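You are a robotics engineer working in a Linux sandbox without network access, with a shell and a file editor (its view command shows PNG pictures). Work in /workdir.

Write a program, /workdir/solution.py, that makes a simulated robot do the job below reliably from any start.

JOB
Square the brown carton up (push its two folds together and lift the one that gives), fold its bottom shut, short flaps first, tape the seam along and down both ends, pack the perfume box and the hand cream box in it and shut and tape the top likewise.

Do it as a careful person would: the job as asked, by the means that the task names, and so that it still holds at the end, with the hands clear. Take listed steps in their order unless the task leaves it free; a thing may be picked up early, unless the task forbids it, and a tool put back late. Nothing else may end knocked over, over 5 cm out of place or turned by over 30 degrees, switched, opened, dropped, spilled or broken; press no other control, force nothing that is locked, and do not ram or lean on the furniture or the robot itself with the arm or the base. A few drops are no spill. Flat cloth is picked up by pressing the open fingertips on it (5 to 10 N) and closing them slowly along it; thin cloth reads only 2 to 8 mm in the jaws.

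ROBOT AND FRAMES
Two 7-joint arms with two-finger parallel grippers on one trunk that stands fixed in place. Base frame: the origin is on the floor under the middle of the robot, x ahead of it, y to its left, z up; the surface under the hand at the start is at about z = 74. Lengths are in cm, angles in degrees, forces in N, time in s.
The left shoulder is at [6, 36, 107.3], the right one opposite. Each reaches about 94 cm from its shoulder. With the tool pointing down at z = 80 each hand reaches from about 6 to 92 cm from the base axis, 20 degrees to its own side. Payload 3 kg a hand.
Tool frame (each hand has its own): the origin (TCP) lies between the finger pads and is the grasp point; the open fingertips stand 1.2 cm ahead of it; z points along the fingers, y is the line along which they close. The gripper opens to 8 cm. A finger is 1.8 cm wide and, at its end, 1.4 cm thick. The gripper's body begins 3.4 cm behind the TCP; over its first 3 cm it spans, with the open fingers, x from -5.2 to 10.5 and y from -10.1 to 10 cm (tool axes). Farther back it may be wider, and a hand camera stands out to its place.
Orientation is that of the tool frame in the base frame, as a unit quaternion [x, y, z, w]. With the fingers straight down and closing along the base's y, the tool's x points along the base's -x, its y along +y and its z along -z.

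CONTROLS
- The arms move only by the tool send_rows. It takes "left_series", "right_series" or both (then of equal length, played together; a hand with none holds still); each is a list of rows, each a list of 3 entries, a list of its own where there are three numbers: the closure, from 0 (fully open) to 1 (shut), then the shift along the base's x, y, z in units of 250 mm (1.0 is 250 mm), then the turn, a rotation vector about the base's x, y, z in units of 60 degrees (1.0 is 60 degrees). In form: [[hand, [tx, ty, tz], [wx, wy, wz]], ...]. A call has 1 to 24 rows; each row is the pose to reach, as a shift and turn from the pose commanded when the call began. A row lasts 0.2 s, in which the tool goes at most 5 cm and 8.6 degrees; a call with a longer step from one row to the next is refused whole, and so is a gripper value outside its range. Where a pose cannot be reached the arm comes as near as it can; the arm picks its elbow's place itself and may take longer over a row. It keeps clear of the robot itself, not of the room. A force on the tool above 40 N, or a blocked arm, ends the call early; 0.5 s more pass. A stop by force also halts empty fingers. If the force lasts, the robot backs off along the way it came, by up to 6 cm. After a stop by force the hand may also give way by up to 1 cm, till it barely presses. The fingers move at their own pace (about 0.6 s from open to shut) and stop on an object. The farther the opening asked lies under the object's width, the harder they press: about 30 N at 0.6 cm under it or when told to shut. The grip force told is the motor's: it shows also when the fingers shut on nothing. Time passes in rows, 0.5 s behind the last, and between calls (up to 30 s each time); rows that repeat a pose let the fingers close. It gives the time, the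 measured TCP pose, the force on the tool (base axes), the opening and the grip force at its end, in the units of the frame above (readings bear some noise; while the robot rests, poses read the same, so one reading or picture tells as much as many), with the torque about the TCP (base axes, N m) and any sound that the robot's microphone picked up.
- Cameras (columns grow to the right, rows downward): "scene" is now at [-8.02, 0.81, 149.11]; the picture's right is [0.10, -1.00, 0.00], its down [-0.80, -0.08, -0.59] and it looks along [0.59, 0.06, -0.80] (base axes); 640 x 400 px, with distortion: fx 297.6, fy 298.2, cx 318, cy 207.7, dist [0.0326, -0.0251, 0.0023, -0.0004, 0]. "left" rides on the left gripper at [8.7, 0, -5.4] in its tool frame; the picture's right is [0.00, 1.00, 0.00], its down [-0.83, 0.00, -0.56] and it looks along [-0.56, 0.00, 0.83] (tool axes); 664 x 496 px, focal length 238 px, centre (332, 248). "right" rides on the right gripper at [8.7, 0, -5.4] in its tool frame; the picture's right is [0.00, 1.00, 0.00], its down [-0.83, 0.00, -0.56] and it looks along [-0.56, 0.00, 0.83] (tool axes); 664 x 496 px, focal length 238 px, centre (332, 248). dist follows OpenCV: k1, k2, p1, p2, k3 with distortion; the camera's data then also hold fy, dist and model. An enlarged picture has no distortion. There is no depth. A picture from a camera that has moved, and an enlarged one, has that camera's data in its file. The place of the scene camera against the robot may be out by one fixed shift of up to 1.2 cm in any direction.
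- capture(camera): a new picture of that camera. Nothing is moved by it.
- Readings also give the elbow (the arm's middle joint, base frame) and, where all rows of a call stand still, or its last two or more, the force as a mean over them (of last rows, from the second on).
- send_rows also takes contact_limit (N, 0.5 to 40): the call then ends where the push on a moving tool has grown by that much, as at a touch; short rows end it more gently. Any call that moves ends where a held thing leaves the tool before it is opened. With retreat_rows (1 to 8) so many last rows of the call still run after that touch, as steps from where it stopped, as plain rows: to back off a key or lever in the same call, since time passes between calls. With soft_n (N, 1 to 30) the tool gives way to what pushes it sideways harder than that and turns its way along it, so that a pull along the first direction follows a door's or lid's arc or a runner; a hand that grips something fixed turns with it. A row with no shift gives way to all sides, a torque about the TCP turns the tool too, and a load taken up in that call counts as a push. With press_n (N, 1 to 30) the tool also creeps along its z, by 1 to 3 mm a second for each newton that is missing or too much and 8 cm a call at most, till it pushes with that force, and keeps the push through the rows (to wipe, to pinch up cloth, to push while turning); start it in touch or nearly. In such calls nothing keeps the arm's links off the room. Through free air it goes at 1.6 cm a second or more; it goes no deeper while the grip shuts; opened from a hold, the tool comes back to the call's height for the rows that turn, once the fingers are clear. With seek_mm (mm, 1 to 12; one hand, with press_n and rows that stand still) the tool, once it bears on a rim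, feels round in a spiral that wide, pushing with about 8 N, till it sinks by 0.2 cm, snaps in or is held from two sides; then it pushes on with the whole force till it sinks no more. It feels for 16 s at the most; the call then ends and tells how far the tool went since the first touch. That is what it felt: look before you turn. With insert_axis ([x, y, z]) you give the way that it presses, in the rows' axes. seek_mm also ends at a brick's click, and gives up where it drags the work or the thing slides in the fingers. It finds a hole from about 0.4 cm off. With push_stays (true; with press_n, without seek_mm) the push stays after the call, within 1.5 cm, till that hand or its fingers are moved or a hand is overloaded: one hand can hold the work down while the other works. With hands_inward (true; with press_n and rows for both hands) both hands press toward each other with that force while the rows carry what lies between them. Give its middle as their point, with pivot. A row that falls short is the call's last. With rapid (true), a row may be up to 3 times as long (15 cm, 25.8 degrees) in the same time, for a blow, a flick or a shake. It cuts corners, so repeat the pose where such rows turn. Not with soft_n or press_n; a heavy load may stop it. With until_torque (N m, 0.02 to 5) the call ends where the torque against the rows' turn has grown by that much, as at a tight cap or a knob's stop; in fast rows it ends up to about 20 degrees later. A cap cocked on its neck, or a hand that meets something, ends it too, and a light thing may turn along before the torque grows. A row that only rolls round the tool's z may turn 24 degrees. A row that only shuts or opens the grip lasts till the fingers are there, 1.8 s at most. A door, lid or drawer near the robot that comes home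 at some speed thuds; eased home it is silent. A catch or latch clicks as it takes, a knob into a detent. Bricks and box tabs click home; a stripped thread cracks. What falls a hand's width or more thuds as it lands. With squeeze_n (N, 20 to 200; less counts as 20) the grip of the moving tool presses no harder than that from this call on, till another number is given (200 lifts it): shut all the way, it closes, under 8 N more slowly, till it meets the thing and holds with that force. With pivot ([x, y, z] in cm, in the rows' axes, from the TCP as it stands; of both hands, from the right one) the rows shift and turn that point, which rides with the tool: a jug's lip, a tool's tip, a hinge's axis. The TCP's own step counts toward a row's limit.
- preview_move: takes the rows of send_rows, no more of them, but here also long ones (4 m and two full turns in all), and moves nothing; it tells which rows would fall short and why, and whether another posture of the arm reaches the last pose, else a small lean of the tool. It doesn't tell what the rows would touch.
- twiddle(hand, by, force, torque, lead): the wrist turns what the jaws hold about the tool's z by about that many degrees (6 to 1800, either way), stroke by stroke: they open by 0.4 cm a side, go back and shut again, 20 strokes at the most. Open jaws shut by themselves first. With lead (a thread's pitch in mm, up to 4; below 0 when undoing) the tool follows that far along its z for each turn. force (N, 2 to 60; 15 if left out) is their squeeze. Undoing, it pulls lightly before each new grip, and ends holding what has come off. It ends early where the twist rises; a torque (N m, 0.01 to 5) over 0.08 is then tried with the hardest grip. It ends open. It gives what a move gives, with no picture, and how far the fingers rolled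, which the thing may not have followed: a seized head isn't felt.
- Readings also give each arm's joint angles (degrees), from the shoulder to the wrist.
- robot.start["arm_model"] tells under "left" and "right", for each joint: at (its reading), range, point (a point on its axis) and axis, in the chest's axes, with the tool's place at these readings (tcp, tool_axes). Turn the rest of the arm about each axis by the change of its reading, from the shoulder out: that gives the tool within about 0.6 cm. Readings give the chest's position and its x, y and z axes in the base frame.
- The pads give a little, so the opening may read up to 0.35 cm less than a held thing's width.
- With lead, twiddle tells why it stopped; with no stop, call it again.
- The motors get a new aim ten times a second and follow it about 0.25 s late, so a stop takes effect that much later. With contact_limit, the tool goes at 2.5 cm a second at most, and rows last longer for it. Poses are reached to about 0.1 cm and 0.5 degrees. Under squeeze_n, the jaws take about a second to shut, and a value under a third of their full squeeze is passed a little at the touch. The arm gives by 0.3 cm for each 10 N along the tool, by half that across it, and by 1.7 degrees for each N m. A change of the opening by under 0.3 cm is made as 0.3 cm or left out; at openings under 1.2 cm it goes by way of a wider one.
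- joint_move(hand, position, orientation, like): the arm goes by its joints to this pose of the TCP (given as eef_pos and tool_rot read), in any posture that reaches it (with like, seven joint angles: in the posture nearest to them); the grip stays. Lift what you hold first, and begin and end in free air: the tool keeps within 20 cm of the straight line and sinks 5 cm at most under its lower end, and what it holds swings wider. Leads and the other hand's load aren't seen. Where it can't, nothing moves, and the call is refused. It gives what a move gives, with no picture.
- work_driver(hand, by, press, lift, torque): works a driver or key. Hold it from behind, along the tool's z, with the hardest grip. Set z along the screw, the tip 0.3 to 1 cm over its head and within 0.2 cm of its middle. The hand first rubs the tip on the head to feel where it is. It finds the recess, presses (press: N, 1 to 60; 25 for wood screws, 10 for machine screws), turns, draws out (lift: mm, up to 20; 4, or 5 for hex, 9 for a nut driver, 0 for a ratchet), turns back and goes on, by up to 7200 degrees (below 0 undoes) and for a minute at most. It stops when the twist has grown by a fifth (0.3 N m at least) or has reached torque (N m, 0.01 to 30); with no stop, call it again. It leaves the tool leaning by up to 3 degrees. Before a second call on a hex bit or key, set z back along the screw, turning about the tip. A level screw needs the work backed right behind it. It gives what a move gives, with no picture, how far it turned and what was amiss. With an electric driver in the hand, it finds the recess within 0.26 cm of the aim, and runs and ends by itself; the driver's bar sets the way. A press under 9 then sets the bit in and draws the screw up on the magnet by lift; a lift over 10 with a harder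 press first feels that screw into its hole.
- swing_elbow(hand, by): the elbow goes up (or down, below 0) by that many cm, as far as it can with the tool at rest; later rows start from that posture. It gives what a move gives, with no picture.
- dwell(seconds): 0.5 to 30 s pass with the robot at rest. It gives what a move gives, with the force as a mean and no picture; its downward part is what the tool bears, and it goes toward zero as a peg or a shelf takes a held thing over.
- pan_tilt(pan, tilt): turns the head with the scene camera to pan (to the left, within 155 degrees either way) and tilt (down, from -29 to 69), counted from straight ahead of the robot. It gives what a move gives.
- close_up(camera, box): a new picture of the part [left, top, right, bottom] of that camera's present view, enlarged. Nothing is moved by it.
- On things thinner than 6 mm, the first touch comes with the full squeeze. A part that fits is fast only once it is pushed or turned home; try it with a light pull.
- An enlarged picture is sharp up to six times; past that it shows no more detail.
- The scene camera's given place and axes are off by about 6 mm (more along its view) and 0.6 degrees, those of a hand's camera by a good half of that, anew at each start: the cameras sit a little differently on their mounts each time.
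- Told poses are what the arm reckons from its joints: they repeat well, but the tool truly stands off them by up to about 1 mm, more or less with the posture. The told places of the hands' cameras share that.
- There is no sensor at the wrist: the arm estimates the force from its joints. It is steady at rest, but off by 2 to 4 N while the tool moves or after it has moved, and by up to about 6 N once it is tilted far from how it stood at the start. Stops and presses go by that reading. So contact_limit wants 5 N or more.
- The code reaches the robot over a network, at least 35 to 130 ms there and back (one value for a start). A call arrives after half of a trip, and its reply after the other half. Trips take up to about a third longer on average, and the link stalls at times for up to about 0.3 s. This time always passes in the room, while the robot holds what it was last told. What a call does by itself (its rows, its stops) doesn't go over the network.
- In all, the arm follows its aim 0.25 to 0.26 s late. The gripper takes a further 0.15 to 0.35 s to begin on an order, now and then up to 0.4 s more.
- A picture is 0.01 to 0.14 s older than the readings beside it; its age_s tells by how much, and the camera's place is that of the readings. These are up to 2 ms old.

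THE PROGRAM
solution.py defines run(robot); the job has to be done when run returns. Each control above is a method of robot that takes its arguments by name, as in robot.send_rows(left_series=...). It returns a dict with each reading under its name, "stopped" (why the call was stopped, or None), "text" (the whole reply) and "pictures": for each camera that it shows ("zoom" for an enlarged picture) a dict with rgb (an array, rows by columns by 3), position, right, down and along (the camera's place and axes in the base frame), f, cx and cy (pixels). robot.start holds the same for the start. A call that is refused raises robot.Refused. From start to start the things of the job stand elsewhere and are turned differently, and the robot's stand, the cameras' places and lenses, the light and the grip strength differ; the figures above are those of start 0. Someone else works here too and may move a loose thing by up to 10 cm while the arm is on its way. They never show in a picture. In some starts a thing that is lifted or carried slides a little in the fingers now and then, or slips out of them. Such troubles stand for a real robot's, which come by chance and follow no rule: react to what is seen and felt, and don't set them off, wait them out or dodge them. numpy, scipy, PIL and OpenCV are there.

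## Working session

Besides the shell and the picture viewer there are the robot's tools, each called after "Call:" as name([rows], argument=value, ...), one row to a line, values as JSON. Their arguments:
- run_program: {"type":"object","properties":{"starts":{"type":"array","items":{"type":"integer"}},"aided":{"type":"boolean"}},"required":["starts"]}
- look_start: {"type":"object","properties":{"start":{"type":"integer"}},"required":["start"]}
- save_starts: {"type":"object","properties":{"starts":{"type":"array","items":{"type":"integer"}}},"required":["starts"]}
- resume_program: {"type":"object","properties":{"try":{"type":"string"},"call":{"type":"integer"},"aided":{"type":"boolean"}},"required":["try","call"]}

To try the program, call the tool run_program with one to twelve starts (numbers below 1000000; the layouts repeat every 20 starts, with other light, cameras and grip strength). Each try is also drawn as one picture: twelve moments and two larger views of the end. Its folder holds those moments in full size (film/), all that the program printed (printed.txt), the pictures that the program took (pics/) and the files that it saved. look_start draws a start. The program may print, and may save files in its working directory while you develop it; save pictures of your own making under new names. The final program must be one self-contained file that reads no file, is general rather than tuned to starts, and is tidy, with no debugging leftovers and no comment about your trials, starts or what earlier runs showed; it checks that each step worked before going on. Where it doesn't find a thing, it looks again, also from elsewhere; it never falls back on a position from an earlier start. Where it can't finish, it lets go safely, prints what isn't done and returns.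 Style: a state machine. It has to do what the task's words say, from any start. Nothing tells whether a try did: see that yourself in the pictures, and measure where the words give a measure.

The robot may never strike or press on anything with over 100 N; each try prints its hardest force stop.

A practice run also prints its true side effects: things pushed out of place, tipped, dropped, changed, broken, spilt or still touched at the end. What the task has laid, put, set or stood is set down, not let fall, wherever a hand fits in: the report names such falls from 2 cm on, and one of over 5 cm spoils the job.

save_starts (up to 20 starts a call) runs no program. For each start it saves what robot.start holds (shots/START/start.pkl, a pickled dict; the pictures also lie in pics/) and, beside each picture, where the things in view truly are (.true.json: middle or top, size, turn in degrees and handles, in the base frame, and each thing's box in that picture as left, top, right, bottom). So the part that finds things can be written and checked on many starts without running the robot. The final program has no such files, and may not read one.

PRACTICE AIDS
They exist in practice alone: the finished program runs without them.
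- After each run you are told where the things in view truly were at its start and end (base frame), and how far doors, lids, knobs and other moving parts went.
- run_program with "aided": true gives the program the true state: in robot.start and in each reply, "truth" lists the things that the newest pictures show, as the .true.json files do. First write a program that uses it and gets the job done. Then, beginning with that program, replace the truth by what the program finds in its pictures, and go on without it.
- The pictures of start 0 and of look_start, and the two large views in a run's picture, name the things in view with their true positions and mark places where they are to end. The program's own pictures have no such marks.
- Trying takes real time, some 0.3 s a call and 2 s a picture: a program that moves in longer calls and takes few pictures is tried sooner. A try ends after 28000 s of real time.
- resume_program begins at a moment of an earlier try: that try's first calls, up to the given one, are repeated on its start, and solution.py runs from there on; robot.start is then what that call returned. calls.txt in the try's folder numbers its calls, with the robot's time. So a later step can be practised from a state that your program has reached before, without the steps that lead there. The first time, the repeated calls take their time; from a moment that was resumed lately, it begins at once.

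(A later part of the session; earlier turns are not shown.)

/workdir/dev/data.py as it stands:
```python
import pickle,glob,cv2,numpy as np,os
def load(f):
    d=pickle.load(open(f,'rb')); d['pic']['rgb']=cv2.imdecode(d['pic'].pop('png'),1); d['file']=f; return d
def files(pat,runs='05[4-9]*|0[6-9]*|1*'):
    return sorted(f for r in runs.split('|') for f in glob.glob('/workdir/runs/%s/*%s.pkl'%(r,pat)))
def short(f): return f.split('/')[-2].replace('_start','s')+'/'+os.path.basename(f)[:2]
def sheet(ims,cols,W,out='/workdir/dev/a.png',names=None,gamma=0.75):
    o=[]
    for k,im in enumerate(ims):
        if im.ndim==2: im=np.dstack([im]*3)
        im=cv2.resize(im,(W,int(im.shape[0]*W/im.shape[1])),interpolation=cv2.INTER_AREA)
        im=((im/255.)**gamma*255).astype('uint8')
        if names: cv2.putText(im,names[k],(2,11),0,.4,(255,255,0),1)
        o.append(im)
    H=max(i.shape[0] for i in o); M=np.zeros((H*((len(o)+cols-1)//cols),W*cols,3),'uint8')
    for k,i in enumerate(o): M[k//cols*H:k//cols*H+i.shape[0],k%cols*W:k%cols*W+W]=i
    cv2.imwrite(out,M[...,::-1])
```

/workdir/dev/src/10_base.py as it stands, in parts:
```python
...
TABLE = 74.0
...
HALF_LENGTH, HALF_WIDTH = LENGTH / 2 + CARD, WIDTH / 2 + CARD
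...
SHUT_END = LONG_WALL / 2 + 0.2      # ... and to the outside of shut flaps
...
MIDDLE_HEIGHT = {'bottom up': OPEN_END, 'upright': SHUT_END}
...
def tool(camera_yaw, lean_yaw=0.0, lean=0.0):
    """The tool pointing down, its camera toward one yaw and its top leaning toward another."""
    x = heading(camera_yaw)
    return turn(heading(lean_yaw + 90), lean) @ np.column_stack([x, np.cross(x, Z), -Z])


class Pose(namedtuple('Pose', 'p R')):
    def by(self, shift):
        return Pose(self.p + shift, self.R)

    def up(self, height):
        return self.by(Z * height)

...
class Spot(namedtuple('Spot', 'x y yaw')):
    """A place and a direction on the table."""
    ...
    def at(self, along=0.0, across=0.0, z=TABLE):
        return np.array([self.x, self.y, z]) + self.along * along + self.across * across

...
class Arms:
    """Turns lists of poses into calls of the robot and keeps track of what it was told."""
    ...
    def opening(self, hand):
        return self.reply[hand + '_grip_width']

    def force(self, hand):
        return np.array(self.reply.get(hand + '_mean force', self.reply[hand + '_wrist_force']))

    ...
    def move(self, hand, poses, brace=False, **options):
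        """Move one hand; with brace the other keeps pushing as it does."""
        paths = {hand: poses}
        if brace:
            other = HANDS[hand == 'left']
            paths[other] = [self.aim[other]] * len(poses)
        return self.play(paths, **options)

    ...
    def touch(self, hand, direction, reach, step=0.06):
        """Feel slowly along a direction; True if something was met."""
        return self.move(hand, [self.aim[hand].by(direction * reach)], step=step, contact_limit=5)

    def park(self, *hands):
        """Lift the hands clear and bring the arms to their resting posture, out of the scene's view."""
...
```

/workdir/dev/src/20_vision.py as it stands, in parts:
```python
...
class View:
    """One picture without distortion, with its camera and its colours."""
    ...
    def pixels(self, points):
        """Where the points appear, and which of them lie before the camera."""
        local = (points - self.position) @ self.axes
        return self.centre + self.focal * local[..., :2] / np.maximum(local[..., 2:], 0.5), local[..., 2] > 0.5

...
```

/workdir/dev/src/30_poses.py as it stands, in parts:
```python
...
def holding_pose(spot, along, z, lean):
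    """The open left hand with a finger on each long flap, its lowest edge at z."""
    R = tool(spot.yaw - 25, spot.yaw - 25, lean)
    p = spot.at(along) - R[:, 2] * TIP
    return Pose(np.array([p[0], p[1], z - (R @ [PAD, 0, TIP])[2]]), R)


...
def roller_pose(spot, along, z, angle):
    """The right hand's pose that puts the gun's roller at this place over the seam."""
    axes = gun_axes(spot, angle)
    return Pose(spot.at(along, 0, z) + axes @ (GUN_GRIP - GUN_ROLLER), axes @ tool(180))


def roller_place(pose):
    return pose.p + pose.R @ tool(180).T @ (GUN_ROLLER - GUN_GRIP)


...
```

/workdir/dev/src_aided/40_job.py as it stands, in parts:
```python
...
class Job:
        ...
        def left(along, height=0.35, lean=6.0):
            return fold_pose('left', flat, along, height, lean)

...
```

```bash
cd /workdir
cat > dev/exp2.sh <<'E'
cd /workdir/dev/src; cat 10_base.py 20_vision.py 30_poses.py 35_eyes.py ../tape_lab.py $1 > /workdir/solution.py; python3 -m py_compile /workdir/solution.py
E
cat > dev/tape_lab.py <<'E'


class Lab:
    def __init__(s,robot,spot,stance):
        s.robot=robot; s.arms=Arms(robot); s.arms.closure['right']=1.0; s.spot=spot; s.top=TABLE+MIDDLE_HEIGHT[stance]+SHUT_END; s.far=-HALF_LENGTH-1.2; s.near=-s.far
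    def roller(s):
        q=roller_place(s.arms.pose('right'))-s.spot.at(z=s.top); return q@s.spot.along,q[2]
    def go(s,*ways,step=0.5,hold=2):
        arms,spot=s.arms,s.spot; arms.sounds=''; arms.move('right',[roller_pose(spot,al,s.top+h,a) for al,h,a in ways],step=step,hold=hold)
        al,h,a=ways[-1]; q=s.roller(); r=arms.reply
        print('%.1f %.1f a%d d %.2f %.2f F %.1f %.1f w %.2f %s'%(al,h,a,al-q[0],q[1]-h,arms.force('right')@spot.along,arms.force('right')[2],arms.opening('right'),arms.sounds.replace('heard: ','')))
        return arms.sounds
    def press(s,along,lean,approach):
        pose=holding_pose(s.spot,along,s.top,lean); a=s.arms; a.closure['left']=0.0
        a.move('left',[pose.up(approach+4).by(-16*s.spot.across),pose.up(approach)]); a.move('left',[pose.up(-.1)],step=.8); a.move('left',[a.aim['left']],hold=8,press_n=18,push_stays=True)
    def release(s):
        l=s.arms.aim['left'].up(5); s.arms.move('left',[l,l.up(3).by(-22*s.spot.across)],brace=True)
    def seam(s,start,a0=98):
        s.arms.sounds=''; s.arms.touch('right',-Z,1.8); s.level=level=s.roller()[1]; print('level %.2f'%level,s.arms.sounds)
        s.go((start,level-.12,a0),(-5,level-.12,98)); s.release(); s.go((0,level-.17,108),(5,level-.25,120),(9,level-.3,130),step=1); s.press(-6,0,5)
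    def look(s):
        a,spot,top=s.arms,s.spot,s.top; a.move('right',[roller_pose(spot,s.near+4,top-5.5,125)],step=1); s.release()
        away=roller_pose(spot,16,top+2,100); a.move('right',[away,away.by(20*spot.across-6*spot.along)])
        a.move('left',[Pose(spot.at(-15.9,-8,top+14),tool(spot.yaw-150)),Pose(spot.at(-15.9,0,top+5),tool(spot.yaw-180))])
        A=s.robot.capture(camera='left')['pictures']['left']['rgb']; a.park('left'); B=s.robot.close_up(camera='scene',box=[320,110,460,230])['pictures']['zoom']['rgb']
        im=np.hstack([cv2.resize(A[150:400,180:480],(360,300)),cv2.resize(B,(350,300))]); cv2.imwrite('res.png',((im[...,::-1]/255.)**.6*255).astype('uint8'))
E
cat > /tmp/e1.py <<'E'


def run(robot):
    L=Lab(robot,Spot(53.4,-12.95,205.5),'bottom up'); far,near,go=L.far,L.near,L.go
    go((far-1,-5.5,106)); go((far+2.5,-5.5,106))
    for h,b in ((-4.5,2.7),(-3.5,2.9),(-2.5,3.1),(-1.5,3.3)): go((far+b,h,106))
    go((far+2.2,-.5,104)); go((far+1.6,.5,101)); go((far+1.5,1.6,98),(far+1.9,1.9,98))
    L.seam(far+1.9); level=L.level
    go((near-1.6,level-.25,140),(near-.8,level-.2,145),(near+.6,level-.5,150),(near+1.1,-.5,155),(near+1.1,-1.8,155))
    for b in (0,.6,1.2): go((near-b,-1.8,155),step=.25)
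    for h in (-3,-4.2,-5.5): go((near-1.2,h,155))
    for a,b in ((145,1.2),(138,1.0),(133,.8),(128,.6),(124,.3),(119,0)):
        if 'snap' in go((near-b,-5.5,a)): break
    L.look()
E
bash dev/exp2.sh /tmp/e1.py
```

```text
(no output)
```

Call:
resume_program(try="060_start6", call=76)

```text
start 6: the program ran to its end; ended at 265 s after 39 calls; force stops 0; side effects: parcel gun is still touched; picture: runs/062_start6/film.png
truly, at the start (base frame, cm): brown carton middle [46.7, -8.9, 74.2], turned -107.0 degrees; perfume box middle [54.6, 26.5, 76.4], turned 114.0 degrees; brown carton inside top [42.6, -7.6, 81.8], turned -107.0 degrees; hand cream box middle [43.8, 21.3, 76.2], turned 119.0 degrees; brown carton back top flap middle [50.5, -25.7, 75.1], turned to 0.0 degrees (shut 90.0, open 0.0); brown carton back wall middle [42.3, -23.2, 75.1], turned to 178.0 degrees (shut 90.0, open 0.0); brown carton front top flap middle [54.9, -11.4, 74.2], turned to 0.0 degrees (shut 90.0, open 0.0); brown carton left top flap middle [55.6, -7.9, 74.8], turned to 0.0 degrees (shut 90.0, open 0.0); wooden tray middle [49.2, 23.9, 74.6], turned -154.0 degrees; brown carton left wall middle [47.7, -5.5, 74.8], turned to 2.0 degrees (shut 90.0, open 0.0); brown carton back bottom flap middle [34.0, -20.6, 75.1], turned to 0.0 degrees (shut 90.0, open 0.0); brown carton front bottom flap middle [38.4, -6.3, 74.2], turned to 0.0 degrees (shut 90.0, open 0.0); brown carton left bottom flap middle [39.8, -3.1, 74.8], turned to 0.0 degrees (shut 90.0, open 0.0); red tape gun middle [50.8, -50.8, 76.9], turned -3.0 degrees; carton leaflet middle [90.5, -25.0, 87.3], turned -84.0 degrees
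truly, at the end (base frame, cm): brown carton middle [50.0, -6.1, 86.4], turned -155.0 degrees; perfume box middle [54.6, 26.5, 76.4], turned 114.0 degrees; brown carton inside top [53.3, -13.0, 90.6], turned -155.0 degrees; hand cream box middle [43.8, 21.3, 76.2], turned 119.0 degrees; red tape gun middle [55.4, -34.1, 107.9], turned 28.0 degrees; brown carton back bottom flap middle [55.2, -16.4, 91.2], turned to 90.5 degrees (shut 90.0, open 0.0); brown carton right bottom flap middle [46.7, -16.1, 90.6], turned to 93.9 degrees (shut 90.0, open 0.0); brown carton back wall middle [56.8, -19.8, 86.4], turned to 89.1 degrees (shut 90.0, open 0.0); brown carton right wall middle [43.3, -17.8, 86.4], turned to 90.9 degrees (shut 90.0, open 0.0); brown carton front bottom flap middle [51.6, -9.5, 91.2], turned to 90.5 degrees (shut 90.0, open 0.0); brown carton left bottom flap middle [60.1, -9.9, 90.6], turned to 93.1 degrees (shut 90.0, open 0.0); wooden tray middle [49.2, 23.9, 74.6], turned -154.0 degrees; brown carton back top flap middle [56.8, -19.8, 77.8], turned to 1.1 degrees (shut 90.0, open 0.0); brown carton left wall middle [63.5, -8.2, 86.4], turned to 90.9 degrees (shut 90.0, open 0.0); brown carton right top flap middle [43.3, -17.7, 78.2], turned to 0.0 degrees (shut 90.0, open 0.0); brown carton left top flap middle [63.5, -8.2, 78.2], turned to -0.0 degrees (shut 90.0, open 0.0)
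truly, parts that move: brown carton back top flap turns from 90 (shut) to 0 (open) degrees: 0 at the start, 0 to 1.1 on the way, 1.1 at the end; brown carton back wall turns from 90 (shut) to 0 (open) degrees: 178 at the start, 89 to 178 on the way, 89.1 at the end; brown carton front top flap turns from 90 (shut) to 0 (open) degrees: 0 at the start, -0.9 to 0.4 on the way, -0.1 at the end; brown carton left top flap turns from 90 (shut) to 0 (open) degrees: 0 at the start, 0 to 0 on the way, -0 at the end; brown carton left wall turns from 90 (shut) to 0 (open) degrees: 2 at the start, 2 to 91 on the way, 90.9 at the end; brown carton back bottom flap turns from 90 (shut) to 0 (open) degrees: 0 at the start, 0 to 90.5 on the way, 90.5 at the end; brown carton front bottom flap turns from 90 (shut) to 0 (open) degrees: 0 at the start, 0 to 90.5 on the way, 90.5 at the end; brown carton left bottom flap turns from 90 (shut) to 0 (open) degrees: 0 at the start, 0 to 93.1 on the way, 93.1 at the end
-13.6 -5.5 a106 d 0.03 0.01 F -0.3 -6.7 w 2.20 
-10.1 -5.5 a106 d 0.66 0.11 F -6.1 -5.9 w 2.45 
-9.9 -4.5 a106 d 0.56 0.08 F -4.2 -5.7 w 2.45 
-9.7 -3.5 a106 d 0.42 0.09 F -4.2 -5.0 w 2.45 
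-9.5 -2.5 a106 d 0.47 0.09 F -3.7 -6.2 w 2.45 rip
-9.3 -1.5 a106 d 0.62 0.06 F -5.0 -6.3 w 2.45 rip
-10.4 -0.5 a104 d 0.32 0.07 F -1.7 -4.3 w 2.34 
-11.0 0.5 a101 d 0.25 0.04 F 0.5 -3.9 w 2.23 
-10.7 1.9 a98 d 0.04 0.00 F 0.2 -4.8 w 2.20 rip
level 1.36 
-5.0 1.2 a98 d 0.06 0.15 F -1.6 0.9 w 2.20 rip
9.0 1.1 a130 d 0.05 0.09 F 0.9 -0.0 w 2.20 rip, rip, riprip
13.7 -1.8 a155 d -0.06 -0.13 F 0.1 -6.3 w 2.20 rip
12.6 -1.8 a155 d -0.32 -0.26 F 6.5 -3.0 w 2.20 rip
12.0 -1.8 a155 d -0.30 -0.30 F 6.2 -2.5 w 2.30 
11.4 -1.8 a155 d -0.31 -0.29 F 5.6 -1.8 w 2.38 
11.4 -3.0 a155 d -0.28 -0.22 F 4.9 -4.2 w 2.41 rip
11.4 -4.2 a155 d -0.26 -0.32 F 3.4 -3.1 w 2.41 
11.4 -5.5 a155 d -0.27 -0.24 F 4.3 -2.5 w 2.41 
11.4 -5.5 a145 d -0.08 -0.06 F 1.4 -7.1 w 2.41 
11.6 -5.5 a138 d -0.09 -0.03 F 0.1 -6.1 w 2.41 
11.8 -5.5 a133 d -0.06 -0.07 F 0.6 -5.8 w 2.41 
12.0 -5.5 a128 d -0.09 -0.06 F 1.5 -3.8 w 2.41 
12.3 -5.5 a124 d -0.23 -0.06 F 4.5 -2.7 w 2.41 
12.6 -5.5 a119 d -0.40 0.02 F 7.5 -0.5 w 2.41
```

View /workdir/runs/062_start6/res.png

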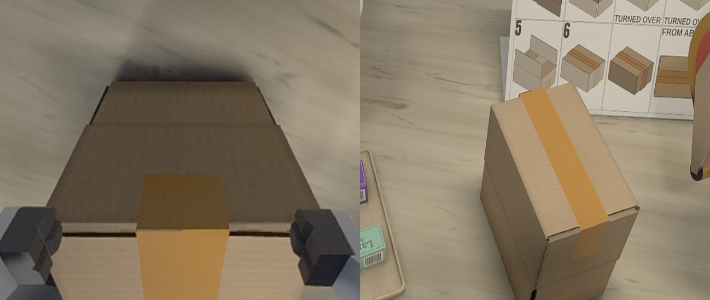

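```bash
cd /workdir; sed -i "s/        A=s.robot.capture/        print('later',a.sounds,a.opening('right'))\n        A=s.robot.capture/" dev/tape_lab.py; cat > /tmp/e1.py <<'E'


def run(robot):
    L=Lab(robot,Spot(52.85,-13.15,205.6),'upright'); far,near,go=L.far,L.near,L.go
    go((far-1,-5.5,108)); go((far+.8,-5.5,108)); go((far+2.3,-5.5,108))
    for h,b in ((-4.5,2.6),(-3.5,2.9),(-2.5,3.2),(-1.5,3.5)): go((far+b,h,108))
    go((far+2.2,-.5,104)); go((far+1.6,.5,101)); go((far+1.5,1.6,98),(far+1.9,1.9,98))
    L.seam(far+1.9); level=L.level
    go((near-1.6,level-.25,140),(near-.8,level-.2,145),(near+.6,level-.5,150),(near+1.3,-.5,155),(near+1.3,-1.8,158))
    for b in (-.6,-.2,.2): go((near-b,-1.8,158),step=.25)
    for h,b in ((-3,.3),(-4.2,.4),(-5.5,.5)): go((near-b,h,158))
    for a,b in ((148,.8),(142,.95),(137,1.05),(133,1.1),(129,1.1),(125,1.1),(121,1.0)):
        if 'snap' in go((near-b,-5.5,a)): break
    L.look()
E
bash dev/exp2.sh /tmp/e1.py; grep -n "t=508" runs/060_start4/log.txt | cut -c1-40; awk '$2>504 && $2<513' runs/060_start4/calls.txt
```

```text
142:   t=508 ready l [46.0 -16.2 85.3] e
143:   t=508 free l [46.0 -16.2 85.3] e[
225 506.1 s send_rows
226 508.4 s send_rows
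227 508.5 s capture
228 512.1 s send_rows
```

Call:
resume_program(try="060_start4", call=227)

```text
start 4: the program ran to its end; ended at 593 s after 38 calls; force stops 0; side effects: parcel gun is still touched; picture: runs/063_start4/film.png
truly, at the start (base frame, cm): brown carton middle [58.4, -10.5, 74.2], turned 43.0 degrees; perfume box middle [55.7, 18.7, 76.4], turned -45.0 degrees; brown carton inside top [61.3, -13.6, 81.8], turned 43.0 degrees; hand cream box middle [63.8, 27.5, 76.2], turned -40.0 degrees; brown carton left bottom flap middle [61.4, -18.9, 74.8], turned to 0.0 degrees (shut 90.0, open 0.0); brown carton left wall middle [55.8, -12.9, 74.8], turned to 2.0 degrees (shut 90.0, open 0.0); brown carton front bottom flap middle [64.3, -16.8, 74.2], turned to 0.0 degrees (shut 90.0, open 0.0); wooden tray middle [59.8, 23.1, 74.6], turned 47.0 degrees; red tape gun middle [60.7, -45.3, 76.9], turned -4.0 degrees; brown carton left top flap middle [50.2, -6.8, 74.8], turned to 0.0 degrees (shut 90.0, open 0.0); brown carton front top flap middle [52.5, -4.2, 74.2], turned to 0.0 degrees (shut 90.0, open 0.0); brown carton back top flap middle [63.5, 6.0, 75.1], turned to 0.0 degrees (shut 90.0, open 0.0); brown carton back bottom flap middle [75.3, -6.7, 75.1], turned to 0.0 degrees (shut 90.0, open 0.0); brown carton back wall middle [69.4, -0.3, 75.1], turned to 178.0 degrees (shut 90.0, open 0.0)
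truly, at the end (base frame, cm): brown carton middle [49.6, -6.2, 79.0], turned 26.0 degrees; red tape gun middle [54.8, -34.5, 100.3], turned 26.0 degrees; brown carton back top flap middle [54.6, -16.7, 83.8], turned to 90.5 degrees (shut 90.0, open 0.0); brown carton left top flap middle [46.4, -16.5, 83.2], turned to 92.9 degrees (shut 90.0, open 0.0); brown carton back wall middle [56.3, -20.1, 79.0], turned to 89.3 degrees (shut 90.0, open 0.0); brown carton left wall middle [43.0, -18.2, 79.0], turned to 90.7 degrees (shut 90.0, open 0.0); brown carton front top flap middle [51.3, -9.7, 83.8], turned to 90.5 degrees (shut 90.0, open 0.0); brown carton right top flap middle [59.5, -9.8, 83.1], turned to 94.8 degrees (shut 90.0, open 0.0); brown carton right wall middle [63.0, -8.2, 79.0], turned to 90.7 degrees (shut 90.0, open 0.0); wooden tray middle [59.8, 23.1, 74.6], turned 47.0 degrees
truly, parts that move: brown carton left bottom flap turns from 90 (shut) to 0 (open) degrees: 0 at the start, 0 to 153.6 on the way, 89.8 at the end; brown carton left wall turns from 90 (shut) to 0 (open) degrees: 2 at the start, 2 to 135 on the way, 90.7 at the end; brown carton front bottom flap turns from 90 (shut) to 0 (open) degrees: 0 at the start, -0.1 to 90.5 on the way, 90.1 at the end; brown carton left top flap turns from 90 (shut) to 0 (open) degrees: 0 at the start, 0 to 154.6 on the way, 92.9 at the end; brown carton front top flap turns from 90 (shut) to 0 (open) degrees: 0 at the start, -94.4 to 90.5 on the way, 90.5 at the end; brown carton back top flap turns from 90 (shut) to 0 (open) degrees: 0 at the start, -94 to 90.5 on the way, 90.5 at the end; brown carton back bottom flap turns from 90 (shut) to 0 (open) degrees: 0 at the start, 0 to 90.5 on the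 way, 90.1 at the end; brown carton back wall turns from 90 (shut) to 0 (open) degrees: 178 at the start, 45 to 178 on the way, 89.3 at the end
-13.6 -5.5 a108 d 0.06 0.04 F -2.2 -2.2 w 2.18 
-11.8 -5.5 a108 d 0.63 0.19 F -8.7 -2.5 w 2.26 
-10.3 -5.5 a108 d 0.76 0.20 F -10.1 -2.7 w 2.44 
-10.0 -4.5 a108 d 0.66 0.13 F -9.0 -1.6 w 2.44 
-9.7 -3.5 a108 d 0.63 0.18 F -8.3 -3.0 w 2.44 
-9.4 -2.5 a108 d 0.65 0.17 F -8.1 -2.8 w 2.44 rip
-9.1 -1.5 a108 d 0.70 0.19 F -7.9 -3.3 w 2.48 
-10.4 -0.5 a104 d 0.38 0.10 F -6.0 -2.7 w 2.37 
-11.0 0.5 a101 d 0.34 0.06 F -4.4 0.1 w 2.26 
-10.7 1.9 a98 d 0.15 0.04 F -2.8 -2.7 w 2.18 
level 1.43 heard: rip
-5.0 1.3 a98 d -0.09 0.20 F -5.4 5.8 w 2.18 rip, rip
9.0 1.1 a130 d 0.15 0.14 F -3.4 2.5 w 2.18 rip, rip, rip, rip
13.9 -1.8 a158 d -0.06 -0.14 F -2.9 -2.0 w 2.18 rip
13.2 -1.8 a158 d -0.07 -0.10 F -2.9 -3.5 w 2.18 
12.8 -1.8 a158 d -0.18 -0.17 F -1.4 -1.9 w 2.18 
12.4 -1.8 a158 d -0.39 -0.25 F 3.8 -0.2 w 2.22 rip
12.3 -3.0 a158 d -0.38 -0.32 F 2.3 -1.6 w 2.22 
12.2 -4.2 a158 d -0.38 -0.26 F 4.3 -1.3 w 2.26 rip
12.1 -5.5 a158 d -0.37 -0.33 F 3.3 -1.2 w 2.26 snap, rip
11.8 -5.5 a148 d -0.29 -0.23 F 0.9 -2.0 w 2.29 
11.6 -5.5 a142 d -0.25 -0.18 F -1.5 -2.6 w 2.33 
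11.5 -5.5 a137 d -0.22 -0.09 F -0.1 -1.6 w 2.33 
11.5 -5.5 a133 d -0.32 -0.12 F 2.8 -0.1 w 2.33 snap
later heard: snap 2.18
```

View /workdir/runs/063_start4/res.png

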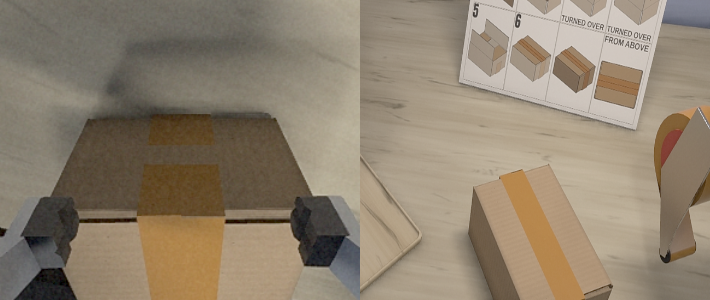

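```bash
cd /workdir; ls runs/063_start4/film runs/063_start4/pics; sed -i 's/box=\[320,110,460,230\]/box=[int(v) for v in np.r_[c-[50,43],c+[50,43]]]/; s/a.park(.left.); B=/a.park("left"); c=View(s.robot.capture(camera="scene")["pictures"]["scene"]).pixels(spot.at(6,0,top-3))[0]; B=/' dev/tape_lab.py; python3 - <<'E'
import cv2,glob,numpy as np
fs=sorted(glob.glob('/workdir/runs/063_start4/film/*')); print([(f.split('/')[-1],cv2.imread(f).shape) for f in fs[-3:]])
cv2.imwrite('/workdir/dev/a.png',np.hstack([cv2.resize(cv2.imread(f),(640,440)) for f in fs[-2:]]))
E
```

```text
runs/063_start4/film:
00_0s.png
01_25s.png
02_50s.png
03_90s.png
04_117s.png
05_155s.png
06_194s.png
07_246s.png
08_314s.png
09_391s.png
10_488s.png
11_593s.png

runs/063_start4/pics:
268_right.json
268_right.png
306_left.json
306_left.png
309_zoom.json
309_zoom.png
[('09_391s.png', (400, 640, 3)), ('10_488s.png', (400, 640, 3)), ('11_593s.png', (400, 640, 3))]
```

View /workdir/dev/a.png

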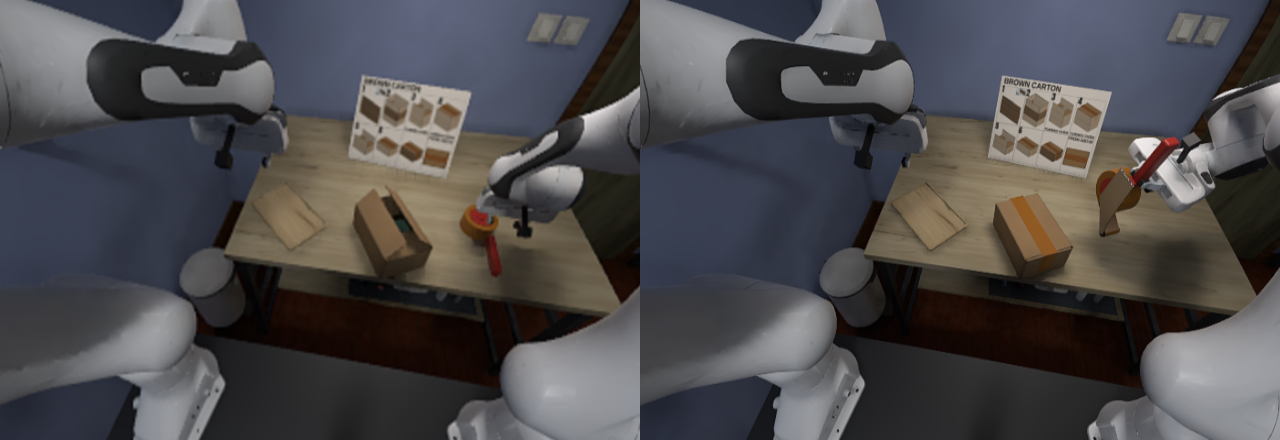

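```bash
cd /workdir; cat > /tmp/a.py <<'E'
exec(open('/workdir/dev/v.py').read())
def pic(f):
    j=json.load(open(f[:-3]+'json')); j={k:np.array(v) if isinstance(v,list) else v for k,v in j.items()}; j['rgb']=cv2.imread(f)[...,::-1]; return j
def wall(p,spot,top,end):
    v=View(p); H,A=np.meshgrid(np.arange(1,-11,-.05),np.arange(-6,6,.05),indexing='ij')
    P=spot.at(end*HALF_LENGTH,0,top)+A[...,None]*spot.across+H[...,None]*Z; q=v.pixels(P)[0].astype('float32'); im=cv2.remap(np.ascontiguousarray(p['rgb']),q[...,0],q[...,1],cv2.INTER_LINEAR)
    for k in range(0,11): cv2.line(im,(0,20+20*k),(20 if k%5 else 50,20+20*k),(0,255,0))
    return im
ims=[];names=[]
for r,s,top in (('062_start6',Spot(53.4,-12.95,205.5),91.35),('063_start4',Spot(52.9,-13.2,205.6),84)):
    f=sorted(glob.glob('runs/%s/pics/*left.png'%r))[-1]; ims.append(wall(pic(f),s,top,-1)); names.append(r+' far')
for r,s in (('060_start0',Spot(53,-12.9,205.1)),('060_start4',Spot(52.9,-13.2,205.4))):
    d=load(sorted(glob.glob('runs/%s/*tail_left.pkl'%r))[-1]); ims.append(wall(d['pic'],s,84,-1)); names.append(r+' far')
    d=load(sorted(glob.glob('runs/%s/*carton_zoom.pkl'%r))[-1]); ims.append(wall(d['pic'],s,84,1)); names.append(r+' near')
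sheet(ims,6,240,names=names,gamma=.5)
a=cv2.imread('dev/a.png'); b=cv2.imread('runs/063_start4/pics/309_zoom.png')[:270,180:]; b=cv2.resize(b,None,fx=1.6,fy=1.6); M=np.zeros((a.shape[0]+b.shape[0],a.shape[1],3),'uint8'); M[:a.shape[0]]=a; M[a.shape[0]:,:b.shape[1]]=b; cv2.imwrite('dev/a.png',M)
E
python3 /tmp/a.py
```

```text
(no output)
```

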